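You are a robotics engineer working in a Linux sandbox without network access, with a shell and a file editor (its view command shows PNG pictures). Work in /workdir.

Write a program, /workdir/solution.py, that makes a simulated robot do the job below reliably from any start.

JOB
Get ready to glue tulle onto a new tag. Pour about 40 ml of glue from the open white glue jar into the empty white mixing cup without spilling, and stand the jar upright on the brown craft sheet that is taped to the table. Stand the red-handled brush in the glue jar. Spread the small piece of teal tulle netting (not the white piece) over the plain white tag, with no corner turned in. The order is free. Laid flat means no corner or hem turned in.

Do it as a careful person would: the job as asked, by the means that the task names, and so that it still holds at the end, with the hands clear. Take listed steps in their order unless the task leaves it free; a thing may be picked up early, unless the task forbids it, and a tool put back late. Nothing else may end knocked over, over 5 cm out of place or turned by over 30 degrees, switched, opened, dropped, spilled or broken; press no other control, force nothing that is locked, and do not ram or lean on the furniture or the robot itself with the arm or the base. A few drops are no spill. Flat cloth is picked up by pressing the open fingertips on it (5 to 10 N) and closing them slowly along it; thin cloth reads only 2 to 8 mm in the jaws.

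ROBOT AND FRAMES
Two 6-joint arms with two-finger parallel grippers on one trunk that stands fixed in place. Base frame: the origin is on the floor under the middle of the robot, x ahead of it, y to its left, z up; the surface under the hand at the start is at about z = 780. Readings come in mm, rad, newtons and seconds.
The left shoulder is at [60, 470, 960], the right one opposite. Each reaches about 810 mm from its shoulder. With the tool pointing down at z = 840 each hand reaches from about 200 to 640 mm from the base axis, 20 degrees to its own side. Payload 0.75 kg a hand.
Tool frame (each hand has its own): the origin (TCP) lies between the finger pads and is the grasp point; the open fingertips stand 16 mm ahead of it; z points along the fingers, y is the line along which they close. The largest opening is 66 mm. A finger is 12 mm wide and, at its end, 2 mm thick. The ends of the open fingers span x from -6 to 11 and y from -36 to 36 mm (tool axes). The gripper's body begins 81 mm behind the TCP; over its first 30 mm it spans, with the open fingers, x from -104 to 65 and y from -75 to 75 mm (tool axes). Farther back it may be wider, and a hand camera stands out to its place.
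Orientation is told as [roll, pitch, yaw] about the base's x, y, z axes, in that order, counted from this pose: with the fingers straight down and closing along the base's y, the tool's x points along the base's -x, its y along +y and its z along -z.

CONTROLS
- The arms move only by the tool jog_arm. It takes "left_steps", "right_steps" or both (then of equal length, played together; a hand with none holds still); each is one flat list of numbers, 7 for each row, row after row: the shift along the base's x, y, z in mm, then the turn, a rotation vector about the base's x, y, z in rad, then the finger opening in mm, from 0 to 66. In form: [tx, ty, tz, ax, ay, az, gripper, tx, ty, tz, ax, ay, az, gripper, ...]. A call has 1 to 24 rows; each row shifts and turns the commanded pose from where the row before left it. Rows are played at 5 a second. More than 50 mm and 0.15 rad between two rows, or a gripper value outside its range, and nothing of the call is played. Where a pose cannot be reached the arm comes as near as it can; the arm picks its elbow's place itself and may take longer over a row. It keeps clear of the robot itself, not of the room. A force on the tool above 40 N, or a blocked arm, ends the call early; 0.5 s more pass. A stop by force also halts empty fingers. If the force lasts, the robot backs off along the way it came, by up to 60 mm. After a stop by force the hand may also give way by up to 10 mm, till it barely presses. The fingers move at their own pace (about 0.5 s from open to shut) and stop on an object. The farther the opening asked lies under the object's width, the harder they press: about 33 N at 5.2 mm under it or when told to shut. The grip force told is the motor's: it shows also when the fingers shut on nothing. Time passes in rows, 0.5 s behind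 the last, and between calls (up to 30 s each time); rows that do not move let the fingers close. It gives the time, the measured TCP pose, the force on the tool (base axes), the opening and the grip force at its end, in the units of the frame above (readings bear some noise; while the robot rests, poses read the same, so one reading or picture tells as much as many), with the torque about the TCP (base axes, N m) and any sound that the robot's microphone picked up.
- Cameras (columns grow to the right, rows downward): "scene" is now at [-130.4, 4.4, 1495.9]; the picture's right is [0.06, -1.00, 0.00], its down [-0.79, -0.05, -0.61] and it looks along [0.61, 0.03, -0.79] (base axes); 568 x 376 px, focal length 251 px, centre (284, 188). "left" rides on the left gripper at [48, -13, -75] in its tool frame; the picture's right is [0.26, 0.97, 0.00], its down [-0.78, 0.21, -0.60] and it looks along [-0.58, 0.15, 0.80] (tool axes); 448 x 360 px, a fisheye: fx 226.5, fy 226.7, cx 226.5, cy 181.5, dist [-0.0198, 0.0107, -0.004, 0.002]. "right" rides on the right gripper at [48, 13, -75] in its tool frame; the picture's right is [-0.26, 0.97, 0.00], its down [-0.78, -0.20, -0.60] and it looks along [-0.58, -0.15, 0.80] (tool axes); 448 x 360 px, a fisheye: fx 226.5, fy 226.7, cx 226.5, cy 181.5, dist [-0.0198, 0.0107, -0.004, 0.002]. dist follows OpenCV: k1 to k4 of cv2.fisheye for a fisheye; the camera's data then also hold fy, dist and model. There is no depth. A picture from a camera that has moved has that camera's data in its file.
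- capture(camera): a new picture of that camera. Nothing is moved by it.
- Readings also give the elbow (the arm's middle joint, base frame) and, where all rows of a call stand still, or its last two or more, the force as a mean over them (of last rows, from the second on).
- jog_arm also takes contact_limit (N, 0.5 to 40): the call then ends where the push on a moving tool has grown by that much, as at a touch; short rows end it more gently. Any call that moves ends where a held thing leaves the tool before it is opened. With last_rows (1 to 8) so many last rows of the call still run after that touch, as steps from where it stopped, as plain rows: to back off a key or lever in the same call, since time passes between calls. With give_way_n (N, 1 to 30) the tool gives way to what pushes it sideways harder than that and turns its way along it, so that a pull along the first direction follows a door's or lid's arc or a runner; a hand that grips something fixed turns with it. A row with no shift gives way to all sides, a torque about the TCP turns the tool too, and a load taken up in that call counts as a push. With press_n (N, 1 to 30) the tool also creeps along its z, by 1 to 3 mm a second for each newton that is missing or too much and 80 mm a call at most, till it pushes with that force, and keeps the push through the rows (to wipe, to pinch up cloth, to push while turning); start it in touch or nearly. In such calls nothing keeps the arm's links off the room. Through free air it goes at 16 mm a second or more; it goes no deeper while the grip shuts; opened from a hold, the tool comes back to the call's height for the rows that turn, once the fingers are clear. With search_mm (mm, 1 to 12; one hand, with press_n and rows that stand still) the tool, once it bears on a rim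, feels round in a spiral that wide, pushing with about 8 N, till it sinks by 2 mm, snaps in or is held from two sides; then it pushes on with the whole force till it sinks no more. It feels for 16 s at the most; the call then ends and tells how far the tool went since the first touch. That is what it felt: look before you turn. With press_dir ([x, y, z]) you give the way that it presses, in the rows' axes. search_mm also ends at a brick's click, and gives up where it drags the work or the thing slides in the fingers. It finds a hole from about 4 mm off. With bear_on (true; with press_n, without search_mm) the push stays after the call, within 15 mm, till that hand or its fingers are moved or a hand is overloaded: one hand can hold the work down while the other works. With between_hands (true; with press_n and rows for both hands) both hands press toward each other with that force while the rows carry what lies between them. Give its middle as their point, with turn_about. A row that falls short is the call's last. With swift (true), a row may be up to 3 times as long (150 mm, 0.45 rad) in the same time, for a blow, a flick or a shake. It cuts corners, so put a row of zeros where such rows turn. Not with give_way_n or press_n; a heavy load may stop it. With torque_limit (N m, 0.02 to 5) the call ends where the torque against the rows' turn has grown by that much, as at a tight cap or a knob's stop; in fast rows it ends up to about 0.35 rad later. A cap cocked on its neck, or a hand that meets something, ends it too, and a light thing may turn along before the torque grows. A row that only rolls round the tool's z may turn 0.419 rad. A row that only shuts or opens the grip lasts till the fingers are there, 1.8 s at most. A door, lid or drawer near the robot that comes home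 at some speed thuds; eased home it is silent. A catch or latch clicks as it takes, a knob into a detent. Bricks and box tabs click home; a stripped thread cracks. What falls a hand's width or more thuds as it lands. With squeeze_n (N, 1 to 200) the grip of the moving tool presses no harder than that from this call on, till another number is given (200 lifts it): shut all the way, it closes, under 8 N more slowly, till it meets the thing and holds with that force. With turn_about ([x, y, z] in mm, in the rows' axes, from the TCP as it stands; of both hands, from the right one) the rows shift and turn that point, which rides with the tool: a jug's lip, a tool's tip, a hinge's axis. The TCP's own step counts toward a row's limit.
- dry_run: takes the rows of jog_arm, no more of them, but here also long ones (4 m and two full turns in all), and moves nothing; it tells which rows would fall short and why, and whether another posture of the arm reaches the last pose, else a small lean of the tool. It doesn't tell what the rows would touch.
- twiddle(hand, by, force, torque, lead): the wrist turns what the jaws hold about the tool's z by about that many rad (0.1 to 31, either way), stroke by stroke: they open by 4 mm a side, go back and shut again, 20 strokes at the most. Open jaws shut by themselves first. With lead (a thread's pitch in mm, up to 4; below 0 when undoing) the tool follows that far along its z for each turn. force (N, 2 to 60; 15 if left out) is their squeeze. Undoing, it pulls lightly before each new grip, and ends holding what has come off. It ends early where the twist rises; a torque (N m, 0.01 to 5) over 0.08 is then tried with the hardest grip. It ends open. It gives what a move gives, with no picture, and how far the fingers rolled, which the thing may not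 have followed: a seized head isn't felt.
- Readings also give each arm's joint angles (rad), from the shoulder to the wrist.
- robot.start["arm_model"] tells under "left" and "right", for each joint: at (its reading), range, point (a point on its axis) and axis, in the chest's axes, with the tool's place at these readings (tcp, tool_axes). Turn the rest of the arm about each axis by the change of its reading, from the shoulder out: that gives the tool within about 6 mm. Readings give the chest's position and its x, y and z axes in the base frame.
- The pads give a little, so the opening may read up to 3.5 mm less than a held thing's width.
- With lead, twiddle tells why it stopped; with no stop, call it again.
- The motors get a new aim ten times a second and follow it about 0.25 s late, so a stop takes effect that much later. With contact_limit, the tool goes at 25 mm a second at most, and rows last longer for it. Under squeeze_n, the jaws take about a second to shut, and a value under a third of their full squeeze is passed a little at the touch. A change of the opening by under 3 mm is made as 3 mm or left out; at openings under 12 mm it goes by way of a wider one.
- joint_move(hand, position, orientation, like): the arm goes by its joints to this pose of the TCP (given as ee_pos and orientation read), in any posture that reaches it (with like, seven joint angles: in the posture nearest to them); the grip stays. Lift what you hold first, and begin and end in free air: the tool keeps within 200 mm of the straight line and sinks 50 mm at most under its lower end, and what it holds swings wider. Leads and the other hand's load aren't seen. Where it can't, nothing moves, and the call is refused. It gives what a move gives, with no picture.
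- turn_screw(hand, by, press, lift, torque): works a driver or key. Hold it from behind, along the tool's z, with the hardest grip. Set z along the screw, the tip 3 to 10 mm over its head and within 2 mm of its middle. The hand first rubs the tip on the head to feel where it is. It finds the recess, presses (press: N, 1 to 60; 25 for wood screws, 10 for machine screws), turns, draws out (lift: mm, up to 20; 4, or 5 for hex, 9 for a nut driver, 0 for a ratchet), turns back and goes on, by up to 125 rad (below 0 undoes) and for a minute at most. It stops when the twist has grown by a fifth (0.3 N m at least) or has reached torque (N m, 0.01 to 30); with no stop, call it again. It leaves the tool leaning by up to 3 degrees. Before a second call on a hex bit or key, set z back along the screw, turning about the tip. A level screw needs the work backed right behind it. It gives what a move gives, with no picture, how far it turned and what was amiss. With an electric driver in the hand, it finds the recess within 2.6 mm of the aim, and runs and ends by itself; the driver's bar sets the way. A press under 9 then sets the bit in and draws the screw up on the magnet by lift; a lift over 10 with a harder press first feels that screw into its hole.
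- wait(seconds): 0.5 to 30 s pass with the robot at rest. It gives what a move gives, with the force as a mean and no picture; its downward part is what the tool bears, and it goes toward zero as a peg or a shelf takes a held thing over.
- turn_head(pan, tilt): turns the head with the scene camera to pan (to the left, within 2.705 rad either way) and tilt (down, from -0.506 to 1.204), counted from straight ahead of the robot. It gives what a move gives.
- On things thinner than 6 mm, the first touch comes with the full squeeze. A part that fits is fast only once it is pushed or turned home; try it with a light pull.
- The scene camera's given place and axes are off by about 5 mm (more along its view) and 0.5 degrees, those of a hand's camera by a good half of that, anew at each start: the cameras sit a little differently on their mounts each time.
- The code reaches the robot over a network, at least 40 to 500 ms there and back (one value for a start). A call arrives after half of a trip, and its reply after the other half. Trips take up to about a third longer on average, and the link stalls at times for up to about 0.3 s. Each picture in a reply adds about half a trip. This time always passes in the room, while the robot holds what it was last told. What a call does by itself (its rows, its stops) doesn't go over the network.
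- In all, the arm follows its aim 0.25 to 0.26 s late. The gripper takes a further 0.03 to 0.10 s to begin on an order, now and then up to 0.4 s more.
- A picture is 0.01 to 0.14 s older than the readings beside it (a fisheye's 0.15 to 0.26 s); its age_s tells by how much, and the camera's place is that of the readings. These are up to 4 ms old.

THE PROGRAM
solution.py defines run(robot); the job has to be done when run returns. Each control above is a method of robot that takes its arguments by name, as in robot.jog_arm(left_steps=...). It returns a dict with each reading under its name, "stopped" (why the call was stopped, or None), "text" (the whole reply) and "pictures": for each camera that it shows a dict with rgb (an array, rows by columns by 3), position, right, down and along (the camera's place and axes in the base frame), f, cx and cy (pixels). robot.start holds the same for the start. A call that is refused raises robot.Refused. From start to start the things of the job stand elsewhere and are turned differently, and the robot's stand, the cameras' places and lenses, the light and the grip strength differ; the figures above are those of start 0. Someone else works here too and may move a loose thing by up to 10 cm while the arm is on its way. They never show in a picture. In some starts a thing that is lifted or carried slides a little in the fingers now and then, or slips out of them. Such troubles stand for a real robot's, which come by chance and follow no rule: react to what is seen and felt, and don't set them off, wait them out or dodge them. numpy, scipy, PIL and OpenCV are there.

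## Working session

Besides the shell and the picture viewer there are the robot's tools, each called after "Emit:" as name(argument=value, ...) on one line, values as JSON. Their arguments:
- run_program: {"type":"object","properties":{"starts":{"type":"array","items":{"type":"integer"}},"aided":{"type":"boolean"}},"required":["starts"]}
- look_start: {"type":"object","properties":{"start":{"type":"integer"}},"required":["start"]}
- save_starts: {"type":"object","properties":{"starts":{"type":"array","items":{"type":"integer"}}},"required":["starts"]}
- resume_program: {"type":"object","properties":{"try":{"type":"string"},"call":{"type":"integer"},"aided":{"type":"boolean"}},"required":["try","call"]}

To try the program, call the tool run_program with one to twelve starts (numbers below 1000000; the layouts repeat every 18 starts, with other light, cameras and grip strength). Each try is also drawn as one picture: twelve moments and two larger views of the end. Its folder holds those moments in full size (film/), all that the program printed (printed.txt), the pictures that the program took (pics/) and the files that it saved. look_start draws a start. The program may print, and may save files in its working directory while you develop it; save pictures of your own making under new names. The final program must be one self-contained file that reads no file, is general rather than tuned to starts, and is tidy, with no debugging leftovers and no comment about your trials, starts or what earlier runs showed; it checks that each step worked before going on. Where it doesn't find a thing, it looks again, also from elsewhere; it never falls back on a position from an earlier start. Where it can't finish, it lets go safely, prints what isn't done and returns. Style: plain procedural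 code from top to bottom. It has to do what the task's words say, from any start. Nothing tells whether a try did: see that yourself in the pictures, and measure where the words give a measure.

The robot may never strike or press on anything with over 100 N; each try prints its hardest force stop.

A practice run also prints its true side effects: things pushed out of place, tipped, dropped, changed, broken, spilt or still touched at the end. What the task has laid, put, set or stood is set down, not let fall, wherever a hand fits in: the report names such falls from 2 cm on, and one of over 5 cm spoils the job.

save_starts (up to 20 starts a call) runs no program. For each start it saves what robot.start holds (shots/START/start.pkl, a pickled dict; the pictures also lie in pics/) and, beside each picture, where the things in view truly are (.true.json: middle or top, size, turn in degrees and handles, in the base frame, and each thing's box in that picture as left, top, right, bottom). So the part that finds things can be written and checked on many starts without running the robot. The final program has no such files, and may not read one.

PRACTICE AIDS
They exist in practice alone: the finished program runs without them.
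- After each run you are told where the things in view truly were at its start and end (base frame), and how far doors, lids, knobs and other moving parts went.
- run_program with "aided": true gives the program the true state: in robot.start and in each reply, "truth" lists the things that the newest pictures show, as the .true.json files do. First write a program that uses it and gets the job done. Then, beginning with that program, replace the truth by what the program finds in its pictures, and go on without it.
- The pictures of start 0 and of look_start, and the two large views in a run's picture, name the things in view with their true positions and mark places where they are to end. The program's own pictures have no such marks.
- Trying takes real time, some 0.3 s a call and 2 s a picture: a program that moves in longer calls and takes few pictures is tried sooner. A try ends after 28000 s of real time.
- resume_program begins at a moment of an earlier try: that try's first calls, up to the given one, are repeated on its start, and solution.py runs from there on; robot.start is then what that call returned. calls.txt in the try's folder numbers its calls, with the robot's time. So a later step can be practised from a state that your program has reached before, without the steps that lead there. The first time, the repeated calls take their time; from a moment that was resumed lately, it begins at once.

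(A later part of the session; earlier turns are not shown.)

Emit:
run_program(starts=[4014,4015,4016,4017,4018,4019,4020,4021,4022,4023,4024,4025])

```text
start 4014: the program ran to its end; ended at 349 s after 216 calls; force stops 1, the hardest at 40 N; side effects: none; picture: runs/048_start4014/film.png
truly, at the start (base frame, mm): glue jar middle [492.0, 261.0, 822.0], turned 80.0 degrees; mixing cup middle [362.0, 340.0, 805.0], turned 40.0 degrees; craft sheet top [740.0, 120.0, 780.0], turned -90.0 degrees; glue brush middle [338.0, -5.0, 785.0], turned -90.0 degrees; tulle piece middle [490.0, -1.0, 783.0], its own corners [[450.0, 30.0, 780.0], [461.0, -42.0, 781.0], [530.0, -34.0, 781.0], [518.0, 41.0, 782.0]], 99% lying open; white chipboard tag top [370.0, 116.0, 781.0], turned -138.0 degrees; white chipboard tag middle [370.0, 116.0, 781.0], turned -138.0 degrees
truly, at the end (base frame, mm): glue jar middle [649.0, 233.0, 823.0], turned 63.0 degrees; mixing cup middle [362.0, 340.0, 805.0], turned 40.0 degrees; craft sheet top [740.0, 120.0, 780.0], turned -90.0 degrees; glue brush middle [663.0, 220.0, 865.0], turned 29.0 degrees; tulle piece middle [375.0, 116.0, 785.0], its own corners [[326.0, 103.0, 784.0], [386.0, 67.0, 782.0], [425.0, 124.0, 782.0], [359.0, 164.0, 785.0]], 98% lying open; white chipboard tag top [370.0, 116.0, 781.0], turned -138.0 degrees; heat tool middle [647.0, -429.0, 805.0], turned -65.0 degrees
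truly, parts that move: heat tool switch slides from 0 (shut) to 10 (open) mm: 0 at the start, 0 to 0 on the way, 0 at the end
The cup holds about 40 ml of glue.

start 4015: the program ran to its end; ended at 269 s after 175 calls; force stops 0; side effects: none; picture: runs/048_start4015/film.png
truly, at the start (base frame, mm): glue jar middle [459.0, 446.0, 822.0], turned -43.0 degrees; mixing cup middle [308.0, 271.0, 805.0], turned -146.0 degrees; craft sheet top [690.0, 70.0, 780.0], turned -90.0 degrees; glue brush middle [288.0, -55.0, 785.0], turned -90.0 degrees; tulle piece middle [440.0, -51.0, 783.0], its own corners [[400.0, -20.0, 780.0], [411.0, -92.0, 781.0], [480.0, -84.0, 781.0], [468.0, -9.0, 782.0]], 99% lying open; white chipboard tag top [448.0, 129.0, 781.0], turned -145.0 degrees; heat tool switch middle [602.0, -490.0, 834.0], slid to 0.0 (shut 0.0, open 10.0); heat tool middle [597.0, -479.0, 805.0], turned -65.0 degrees; sponge middle [715.0, -480.0, 796.0]; paper towel middle [639.0, -199.0, 782.0], its own corners [[611.0, -116.0, 782.0], [561.0, -238.0, 781.0], [668.0, -282.0, 780.0], [718.0, -160.0, 781.0]], 100% lying open
truly, at the end (base frame, mm): glue jar middle [592.0, 187.0, 823.0], turned -47.0 degrees; mixing cup middle [308.0, 271.0, 805.0], turned -146.0 degrees; craft sheet top [690.0, 70.0, 780.0], turned -90.0 degrees; glue brush middle [599.0, 169.0, 865.0], turned 24.0 degrees; tulle piece middle [449.0, 126.0, 784.0], its own corners [[402.0, 146.0, 783.0], [430.0, 80.0, 782.0], [495.0, 103.0, 783.0], [466.0, 174.0, 787.0]], 100% lying open; white chipboard tag top [448.0, 129.0, 781.0], turned -145.0 degrees; heat tool middle [597.0, -479.0, 805.0], turned -65.0 degrees; grey chipboard tag middle [600.0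, 630.0, 781.0], turned -88.0 degrees; brown chipboard tag middle [600.0, 430.0, 781.0], turned -87.0 degrees
truly, parts that move: heat tool switch slides from 0 (shut) to 10 (open) mm: 0 at the start, 0 to 0 on the way, 0 at the end
The cup holds about 40 ml of glue.

start 4016: the program ran to its end; ended at 311 s after 194 calls; force stops 0; side effects: none; picture: runs/048_start4016/film.png
truly, at the start (base frame, mm): glue jar middle [502.0, 291.0, 822.0], turned -167.0 degrees; mixing cup middle [491.0, 174.0, 805.0], turned 109.0 degrees; craft sheet top [740.0, 70.0, 780.0], turned -90.0 degrees; glue brush middle [338.0, -55.0, 785.0], turned -90.0 degrees; tulle piece middle [490.0, -51.0, 783.0], its own corners [[450.0, -20.0, 780.0], [461.0, -92.0, 781.0], [530.0, -84.0, 781.0], [518.0, -9.0, 782.0]], 99% lying open; white chipboard tag top [451.0, 74.0, 781.0], turned -76.0 degrees; white chipboard tag middle [451.0, 74.0, 781.0], turned -76.0 degrees
truly, at the end (base frame, mm): glue jar middle [657.0, 170.0, 823.0], turned -138.0 degrees; mixing cup middle [491.0, 174.0, 805.0], turned 109.0 degrees; craft sheet top [740.0, 70.0, 780.0], turned -90.0 degrees; glue brush middle [667.0, 154.0, 866.0], turned 25.0 degrees; tulle piece middle [450.0, 62.0, 784.0], its own corners [[407.0, 89.0, 782.0], [425.0, 19.0, 781.0], [493.0, 34.0, 781.0], [471.0, 108.0, 784.0]], 99% lying open; white chipboard tag top [451.0, 74.0, 781.0], turned -76.0 degrees; heat tool middle [647.0, -479.0, 805.0], turned -65.0 degrees
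truly, parts that move: heat tool switch slides from 0 (shut) to 10 (open) mm: 0 at the start, 0 to 0 on the way, 0 at the end
The cup holds about 40 ml of glue.

start 4017: the program ran to its end; ended at 333 s after 191 calls; force stops 0; side effects: none; picture: runs/048_start4017/film.png
truly, at the start (base frame, mm): glue jar middle [483.0, 422.0, 822.0], turned -56.0 degrees; mixing cup middle [300.0, 343.0, 805.0], turned -153.0 degrees; craft sheet top [690.0, -30.0, 780.0], turned -90.0 degrees; glue brush middle [288.0, -155.0, 785.0], turned -90.0 degrees; tulle piece middle [440.0, -151.0, 783.0], its own corners [[400.0, -120.0, 780.0], [411.0, -192.0, 781.0], [480.0, -184.0, 781.0], [468.0, -109.0, 782.0]], 99% lying open; white chipboard tag top [353.0, 182.0, 781.0], turned 12.0 degrees; white chipboard tag middle [353.0, 182.0, 781.0], turned 12.0 degrees
truly, at the end (base frame, mm): glue jar middle [578.0, 76.0, 823.0], turned -67.0 degrees; mixing cup middle [300.0, 343.0, 805.0], turned -153.0 degrees; craft sheet top [690.0, -30.0, 780.0], turned -90.0 degrees; glue brush middle [588.0, 59.0, 866.0], turned 3.0 degrees; tulle piece middle [360.0, 183.0, 785.0], its own corners [[314.0, 204.0, 784.0], [340.0, 137.0, 782.0], [406.0, 159.0, 782.0], [377.0, 230.0, 788.0]], 99% lying open; white chipboard tag top [353.0, 182.0, 781.0], turned 12.0 degrees; heat tool middle [597.0, -579.0, 805.0], turned -65.0 degrees; grey chipboard tag middle [600.0, 530.0, 781.0], turned -88.0 degrees
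truly, parts that move: embosser lever turns from -28 (shut) to 0 (open) degrees: -28 at the start, -28 to -28 on the way, -28 at the end; heat tool switch slides from 0 (shut) to 10 (open) mm: 0 at the start, 0 to 0 on the way, 0 at the end
The cup holds about 40 ml of glue.

start 4018: the program ran to its end; ended at 317 s after 200 calls; force stops 0; side effects: none; picture: runs/048_start4018/film.png
truly, at the start (base frame, mm): glue jar middle [504.0, 298.0, 822.0], turned 94.0 degrees; mixing cup middle [361.0, 402.0, 805.0], turned -118.0 degrees; craft sheet top [740.0, 70.0, 780.0], turned -90.0 degrees; glue brush middle [338.0, -55.0, 785.0], turned -90.0 degrees; tulle piece middle [490.0, -51.0, 783.0], its own corners [[450.0, -20.0, 780.0], [461.0, -92.0, 781.0], [530.0, -84.0, 781.0], [518.0, -9.0, 782.0]], 99% lying open; white chipboard tag top [472.0, 180.0, 781.0], turned 93.0 degrees; heat tool middle [647.0, -479.0, 805.0], turned -65.0 degrees; white chipboard tag middle [472.0, 180.0, 781.0], turned 93.0 degrees; sponge middle [765.0, -480.0, 796.0]
truly, at the end (base frame, mm): glue jar middle [626.0, 171.0, 823.0], turned 68.0 degrees; mixing cup middle [361.0, 402.0, 805.0], turned -118.0 degrees; craft sheet top [740.0, 70.0, 780.0], turned -90.0 degrees; glue brush middle [637.0, 155.0, 867.0], turned -48.0 degrees; tulle piece middle [467.0, 180.0, 784.0], its own corners [[430.0, 214.0, 782.0], [434.0, 143.0, 781.0], [503.0, 143.0, 783.0], [499.0, 219.0, 787.0]], 97% lying open; white chipboard tag top [472.0, 180.0, 781.0], turned 93.0 degrees; heat tool middle [647.0, -479.0, 805.0], turned -65.0 degrees
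The cup holds about 41 ml of glue.

start 4019: the program ran to its end; ended at 324 s after 167 calls; force stops 0; side effects: none; picture: runs/048_start4019/film.png
truly, at the start (base frame, mm): glue jar middle [394.0, 213.0, 822.0], turned -102.0 degrees; mixing cup middle [351.0, 367.0, 805.0], turned 166.0 degrees; craft sheet top [740.0, 120.0, 780.0], turned -90.0 degrees; glue brush middle [338.0, -5.0, 785.0], turned -90.0 degrees; tulle piece middle [490.0, -1.0, 783.0], its own corners [[450.0, 30.0, 780.0], [461.0, -42.0, 781.0], [530.0, -34.0, 781.0], [518.0, 41.0, 782.0]], 99% lying open; white chipboard tag top [345.0, 95.0, 781.0], turned 15.0 degrees; white chipboard tag middle [345.0, 95.0, 781.0], turned 15.0 degrees
truly, at the end (base frame, mm): glue jar middle [645.0, 228.0, 823.0], turned -105.0 degrees; mixing cup middle [351.0, 367.0, 805.0], turned 166.0 degrees; craft sheet top [740.0, 120.0, 780.0], turned -90.0 degrees; glue brush middle [655.0, 213.0, 865.0], turned 32.0 degrees; tulle piece middle [348.0, 95.0, 784.0], its own corners [[319.0, 55.0, 781.0], [389.0, 66.0, 781.0], [381.0, 135.0, 783.0], [306.0, 119.0, 789.0]], 97% lying open; white chipboard tag top [345.0, 95.0, 781.0], turned 15.0 degrees; heat tool middle [647.0, -429.0, 805.0], turned -65.0 degrees
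The cup holds about 41 ml of glue.

start 4020: the program ran to its end; ended at 379 s after 235 calls; force stops 0; side effects: none; picture: runs/048_start4020/film.png
truly, at the start (base frame, mm): glue jar middle [405.0, 181.0, 822.0], turned -79.0 degrees; mixing cup middle [359.0, 297.0, 805.0], turned 107.0 degrees; craft sheet top [690.0, 70.0, 780.0], turned -90.0 degrees; glue brush middle [288.0, -55.0, 785.0], turned -90.0 degrees; tulle piece middle [440.0, -51.0, 783.0], its own corners [[400.0, -20.0, 780.0], [411.0, -92.0, 781.0], [480.0, -84.0, 781.0], [468.0, -9.0, 782.0]], 99% lying open; white chipboard tag top [377.0, 74.0, 781.0], turned -86.0 degrees; white chipboard tag middle [377.0, 74.0, 781.0], turned -86.0 degrees; brown chipboard tag middle [600.0, 430.0, 781.0], turned -87.0 degrees; tulle piece middle [638.0, 291.0, 783.0], its own corners [[575.0, 336.0, 781.0], [578.0, 238.0, 781.0], [700.0, 238.0, 781.0], [697.0, 345.0, 782.0]], 92% lying open; grey chipboard tag middle [600.0, 630.0, 781.0], turned -88.0 degrees
truly, at the end (base frame, mm): glue jar middle [592.0, 172.0, 823.0], turned -72.0 degrees; mixing cup middle [359.0, 297.0, 805.0], turned 107.0 degrees; craft sheet top [690.0, 70.0, 780.0], turned -90.0 degrees; glue brush middle [603.0, 157.0, 866.0], turned 15.0 degrees; tulle piece middle [385.0, 59.0, 784.0], its own corners [[339.0, 80.0, 782.0], [366.0, 13.0, 781.0], [431.0, 37.0, 783.0], [397.0, 106.0, 785.0]], 98% lying open; white chipboard tag top [377.0, 74.0, 781.0], turned -86.0 degrees; heat tool middle [597.0, -479.0, 805.0], turned -65.0 degrees; grey chipboard tag middle [600.0, 630.0, 781.0], turned -88.0 degrees; brown chipboard tag middle [600.0, 430.0, 781.0], turned -87.0 degrees
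The cup holds about 41 ml of glue.

start 4021: the program ran to its end; ended at 280 s after 194 calls; force stops 0; side effects: none; picture: runs/048_start4021/film.png
truly, at the start (base frame, mm): glue jar middle [437.0, 342.0, 822.0], turned 111.0 degrees; mixing cup middle [314.0, 261.0, 805.0], turned -131.0 degrees; craft sheet top [690.0, 70.0, 780.0], turned -90.0 degrees; glue brush middle [288.0, -55.0, 785.0], turned -90.0 degrees; tulle piece middle [440.0, -51.0, 783.0], its own corners [[400.0, -20.0, 780.0], [411.0, -92.0, 781.0], [480.0, -84.0, 781.0], [468.0, -9.0, 782.0]], 99% lying open; white chipboard tag top [464.0, 196.0, 782.0], turned -22.0 degrees; white chipboard tag middle [464.0, 196.0, 781.0], turned -22.0 degrees
truly, at the end (base frame, mm): glue jar middle [607.0, 179.0, 823.0], turned 128.0 degrees; mixing cup middle [314.0, 261.0, 805.0], turned -131.0 degrees; craft sheet top [690.0, 70.0, 780.0], turned -90.0 degrees; glue brush middle [619.0, 165.0, 865.0], turned 25.0 degrees; tulle piece middle [463.0, 192.0, 785.0], its own corners [[432.0, 231.0, 784.0], [425.0, 160.0, 782.0], [494.0, 150.0, 783.0], [501.0, 226.0, 787.0]], 100% lying open; white chipboard tag top [464.0, 196.0, 782.0], turned -22.0 degrees; heat tool middle [597.0, -479.0, 805.0], turned -65.0 degrees; grey chipboard tag middle [600.0, 630.0, 781.0], turned -88.0 degrees; brown chipboard tag middle [600.0, 430.0, 781.0], turned -87.0 degrees
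truly, parts that move: heat tool switch slides from 0 (shut) to 10 (open) mm: 0 at the start, 0 to 0 on the way, 0 at the end
The cup holds about 38 ml of glue.

start 4022: the program ran to its end; ended at 375 s after 239 calls; force stops 0; side effects: none; picture: runs/048_start4022/film.png
truly, at the start (base frame, mm): glue jar middle [487.0, 345.0, 822.0], turned 70.0 degrees; mixing cup middle [320.0, 322.0, 805.0], turned -117.0 degrees; craft sheet top [740.0, 120.0, 780.0], turned -90.0 degrees; glue brush middle [338.0, -5.0, 785.0], turned -90.0 degrees; tulle piece middle [490.0, -1.0, 783.0], its own corners [[450.0, 30.0, 780.0], [461.0, -42.0, 781.0], [530.0, -34.0, 781.0], [518.0, 41.0, 782.0]], 99% lying open; white chipboard tag top [419.0, 120.0, 781.0], turned -44.0 degrees; white chipboard tag middle [419.0, 120.0, 781.0], turned -44.0 degrees
truly, at the end (base frame, mm): glue jar middle [649.0, 219.0, 823.0], turned 82.0 degrees; mixing cup middle [320.0, 322.0, 805.0], turned -117.0 degrees; craft sheet top [740.0, 120.0, 780.0], turned -90.0 degrees; glue brush middle [656.0, 201.0, 866.0], turned 27.0 degrees; tulle piece middle [426.0, 114.0, 785.0], its own corners [[376.0, 111.0, 782.0], [430.0, 64.0, 781.0], [477.0, 115.0, 783.0], [416.0, 162.0, 788.0]], 98% lying open; white chipboard tag top [419.0, 120.0, 781.0], turned -44.0 degrees; heat tool middle [647.0, -429.0, 805.0], turned -65.0 degrees
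truly, parts that move: heat tool switch slides from 0 (shut) to 10 (open) mm: 0 at the start, 0 to 0 on the way, 0 at the end
The cup holds about 40 ml of glue.

start 4023: the program ran to its end; ended at 373 s after 211 calls; force stops 0; side effects: none; picture: runs/048_start4023/film.png
truly, at the start (base frame, mm): glue jar middle [499.0, 396.0, 822.0], turned -91.0 degrees; mixing cup middle [348.0, 353.0, 805.0], turned -27.0 degrees; craft sheet top [740.0, 70.0, 780.0], turned -90.0 degrees; glue brush middle [338.0, -55.0, 785.0], turned -90.0 degrees; tulle piece middle [490.0, -51.0, 783.0], its own corners [[450.0, -20.0, 780.0], [461.0, -92.0, 781.0], [530.0, -84.0, 781.0], [518.0, -9.0, 782.0]], 99% lying open; white chipboard tag top [455.0, 140.0, 781.0], turned -141.0 degrees; heat tool middle [647.0, -479.0, 805.0], turned -65.0 degrees; white chipboard tag middle [455.0, 140.0, 781.0], turned -141.0 degrees; brown chipboard tag middle [650.0, 430.0, 781.0], turned -87.0 degrees; tulle piece middle [688.0, 291.0, 783.0], its own corners [[625.0, 336.0, 781.0], [628.0, 239.0, 781.0], [750.0, 238.0, 781.0], [747.0, 345.0, 782.0]], 92% lying open; sponge middle [765.0, -480.0, 796.0]
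truly, at the end (base frame, mm): glue jar middle [637.0, 168.0, 823.0], turned -85.0 degrees; mixing cup middle [348.0, 353.0, 805.0], turned -27.0 degrees; craft sheet top [740.0, 70.0, 780.0], turned -90.0 degrees; glue brush middle [641.0, 150.0, 866.0], turned 24.0 degrees; tulle piece middle [456.0, 132.0, 784.0], its own corners [[409.0, 150.0, 783.0], [439.0, 85.0, 782.0], [504.0, 111.0, 783.0], [471.0, 181.0, 785.0]], 100% lying open; white chipboard tag top [455.0, 140.0, 781.0], turned -141.0 degrees; heat tool middle [647.0, -479.0, 805.0], turned -65.0 degrees
truly, parts that move: heat tool switch slides from 0 (shut) to 10 (open) mm: 0 at the start, 0 to 0 on the way, 0 at the end
The cup holds about 38 ml of glue.

start 4024: the program ran to its end; ended at 321 s after 211 calls; force stops 0; side effects: none; picture: runs/048_start4024/film.png
truly, at the start (base frame, mm): glue jar middle [419.0, 249.0, 822.0], turned 84.0 degrees; mixing cup middle [309.0, 356.0, 805.0], turned -153.0 degrees; craft sheet top [690.0, 70.0, 780.0], turned -90.0 degrees; glue brush middle [288.0, -55.0, 785.0], turned -90.0 degrees; tulle piece middle [440.0, -51.0, 783.0], its own corners [[400.0, -20.0, 780.0], [411.0, -92.0, 781.0], [480.0, -84.0, 781.0], [468.0, -9.0, 782.0]], 99% lying open; white chipboard tag top [433.0, 109.0, 781.0], turned 47.0 degrees; white chipboard tag middle [433.0, 109.0, 781.0], turned 47.0 degrees
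truly, at the end (base frame, mm): glue jar middle [589.0, 179.0, 823.0], turned 68.0 degrees; mixing cup middle [309.0, 356.0, 805.0], turned -153.0 degrees; craft sheet top [690.0, 70.0, 780.0], turned -90.0 degrees; glue brush middle [592.0, 160.0, 866.0], turned 27.0 degrees; tulle piece middle [434.0, 104.0, 784.0], its own corners [[420.0, 152.0, 782.0], [386.0, 89.0, 781.0], [446.0, 54.0, 783.0], [481.0, 122.0, 788.0]], 98% lying open; white chipboard tag top [433.0, 109.0, 781.0], turned 47.0 degrees; heat tool middle [597.0, -479.0, 805.0], turned -65.0 degrees; grey chipboard tag middle [600.0, 630.0, 781.0], turned -88.0 degrees; brown chipboard tag middle [600.0, 430.0, 781.0], turned -87.0 degrees
The cup holds about 39 ml of glue.

start 4025: the program ran to its end; ended at 290 s after 167 calls; force stops 0; side effects: none; picture: runs/048_start4025/film.png
truly, at the start (base frame, mm): glue jar middle [423.0, 470.0, 822.0], turned 128.0 degrees; mixing cup middle [271.0, 485.0, 805.0], turned -111.0 degrees; craft sheet top [690.0, -30.0, 780.0], turned -90.0 degrees; glue brush middle [288.0, -155.0, 785.0], turned -90.0 degrees; tulle piece middle [440.0, -151.0, 783.0], its own corners [[400.0, -120.0, 780.0], [411.0, -192.0, 781.0], [480.0, -184.0, 781.0], [468.0, -109.0, 782.0]], 99% lying open; white chipboard tag top [352.0, 313.0, 781.0], turned 139.0 degrees; heat tool middle [597.0, -579.0, 805.0], turned -65.0 degrees; paper towel middle [639.0, -299.0, 782.0], its own corners [[611.0, -216.0, 782.0], [561.0, -338.0, 781.0], [668.0, -382.0, 780.0], [718.0, -260.0, 781.0]], 100% lying open; white chipboard tag middle [352.0, 313.0, 781.0], turned 139.0 degrees; sponge middle [715.0, -580.0, 796.0]
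truly, at the end (base frame, mm): glue jar middle [573.0, 77.0, 823.0], turned 66.0 degrees; mixing cup middle [271.0, 485.0, 805.0], turned -111.0 degrees; craft sheet top [690.0, -30.0, 780.0], turned -90.0 degrees; glue brush middle [575.0, 58.0, 866.0], turned -2.0 degrees; tulle piece middle [351.0, 309.0, 784.0], its own corners [[336.0, 357.0, 782.0], [304.0, 293.0, 782.0], [364.0, 258.0, 783.0], [398.0, 327.0, 786.0]], 100% lying open; white chipboard tag top [352.0, 313.0, 781.0], turned 139.0 degrees; white chipboard tag middle [352.0, 313.0, 781.0], turned 139.0 degrees; heat tool middle [597.0, -579.0, 805.0], turned -65.0 degrees; grey chipboard tag middle [600.0, 530.0, 781.0], turned -88.0 degrees
truly, parts that move: embosser lever turns from -28 (shut) to 0 (open) degrees: -28 at the start, -28 to -28 on the way, -28 at the end
The cup holds about 39 ml of glue.
```

```bash
cd /workdir && cmp solution.py final_v5.py && echo same && wc solution.py && ls && ls -d runs/* 2>/dev/null | tail -15
```

```text
same
 1418  8682 68278 solution.py
__pycache__
build.sh
dev.txt
final_v1.py
final_v2.py
final_v3.py
final_v4.py
final_v5.py
pics
pours
runs
shots
solution.py
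src
src_ctx4
src_v2
src_v3
src_v4
src_v5
start0
tools
view
runs/047_start3018
runs/047_start3020
runs/047_start407711
runs/048_start4014
runs/048_start4015
runs/048_start4016
runs/048_start4017
runs/048_start4018
runs/048_start4019
runs/048_start4020
runs/048_start4021
runs/048_start4022
runs/048_start4023
runs/048_start4024
runs/048_start4025
```

```bash
cd /workdir; for d in runs/048_*; do echo "== $d: $(wc -l < $d/calls.txt) calls; printed: $(cat $d/printed.txt | tr '\n' '|' | cut -c1-250)"; done; head -30 runs/048_start4014/calls.txt | cut -c1-200; ls runs/048_start4014
```

```text
== runs/048_start4014: 216 calls; printed: The cup holds about 40 ml of glue.|
== runs/048_start4015: 175 calls; printed: The cup holds about 40 ml of glue.|
== runs/048_start4016: 194 calls; printed: The cup holds about 40 ml of glue.|
== runs/048_start4017: 191 calls; printed: The cup holds about 40 ml of glue.|
== runs/048_start4018: 200 calls; printed: The cup holds about 41 ml of glue.|
== runs/048_start4019: 167 calls; printed: The cup holds about 41 ml of glue.|
== runs/048_start4020: 235 calls; printed: The cup holds about 41 ml of glue.|
== runs/048_start4021: 194 calls; printed: The cup holds about 38 ml of glue.|
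== runs/048_start4022: 239 calls; printed: The cup holds about 40 ml of glue.|
== runs/048_start4023: 211 calls; printed: The cup holds about 38 ml of glue.|
== runs/048_start4024: 211 calls; printed: The cup holds about 39 ml of glue.|
== runs/048_start4025: 167 calls; printed: The cup holds about 39 ml of glue.|
1 5.0 s jog_arm
2 7.2 s jog_arm
3 7.3 s capture
4 9.4 s jog_arm
5 9.5 s capture
6 12.2 s jog_arm
7 12.3 s capture
8 14.4 s jog_arm
9 14.5 s capture
10 17.2 s jog_arm
11 17.2 s capture
12 19.2 s jog_arm
13 19.3 s capture
14 26.9 s jog_arm
15 27.0 s capture
16 29.7 s jog_arm
17 29.8 s capture
18 32.8 s jog_arm
19 38.2 s jog_arm
20 38.3 s capture
21 40.2 s jog_arm
22 40.3 s capture
23 42.1 s jog_arm
24 43.0 s jog_arm
25 44.6 s jog_arm
26 46.2 s jog_arm
27 47.4 s jog_arm
28 50.0 s jog_arm
29 53.4 s jog_arm
30 55.6 s jog_arm
calls.txt
film
film.png
pics
printed.txt
solution.py
```

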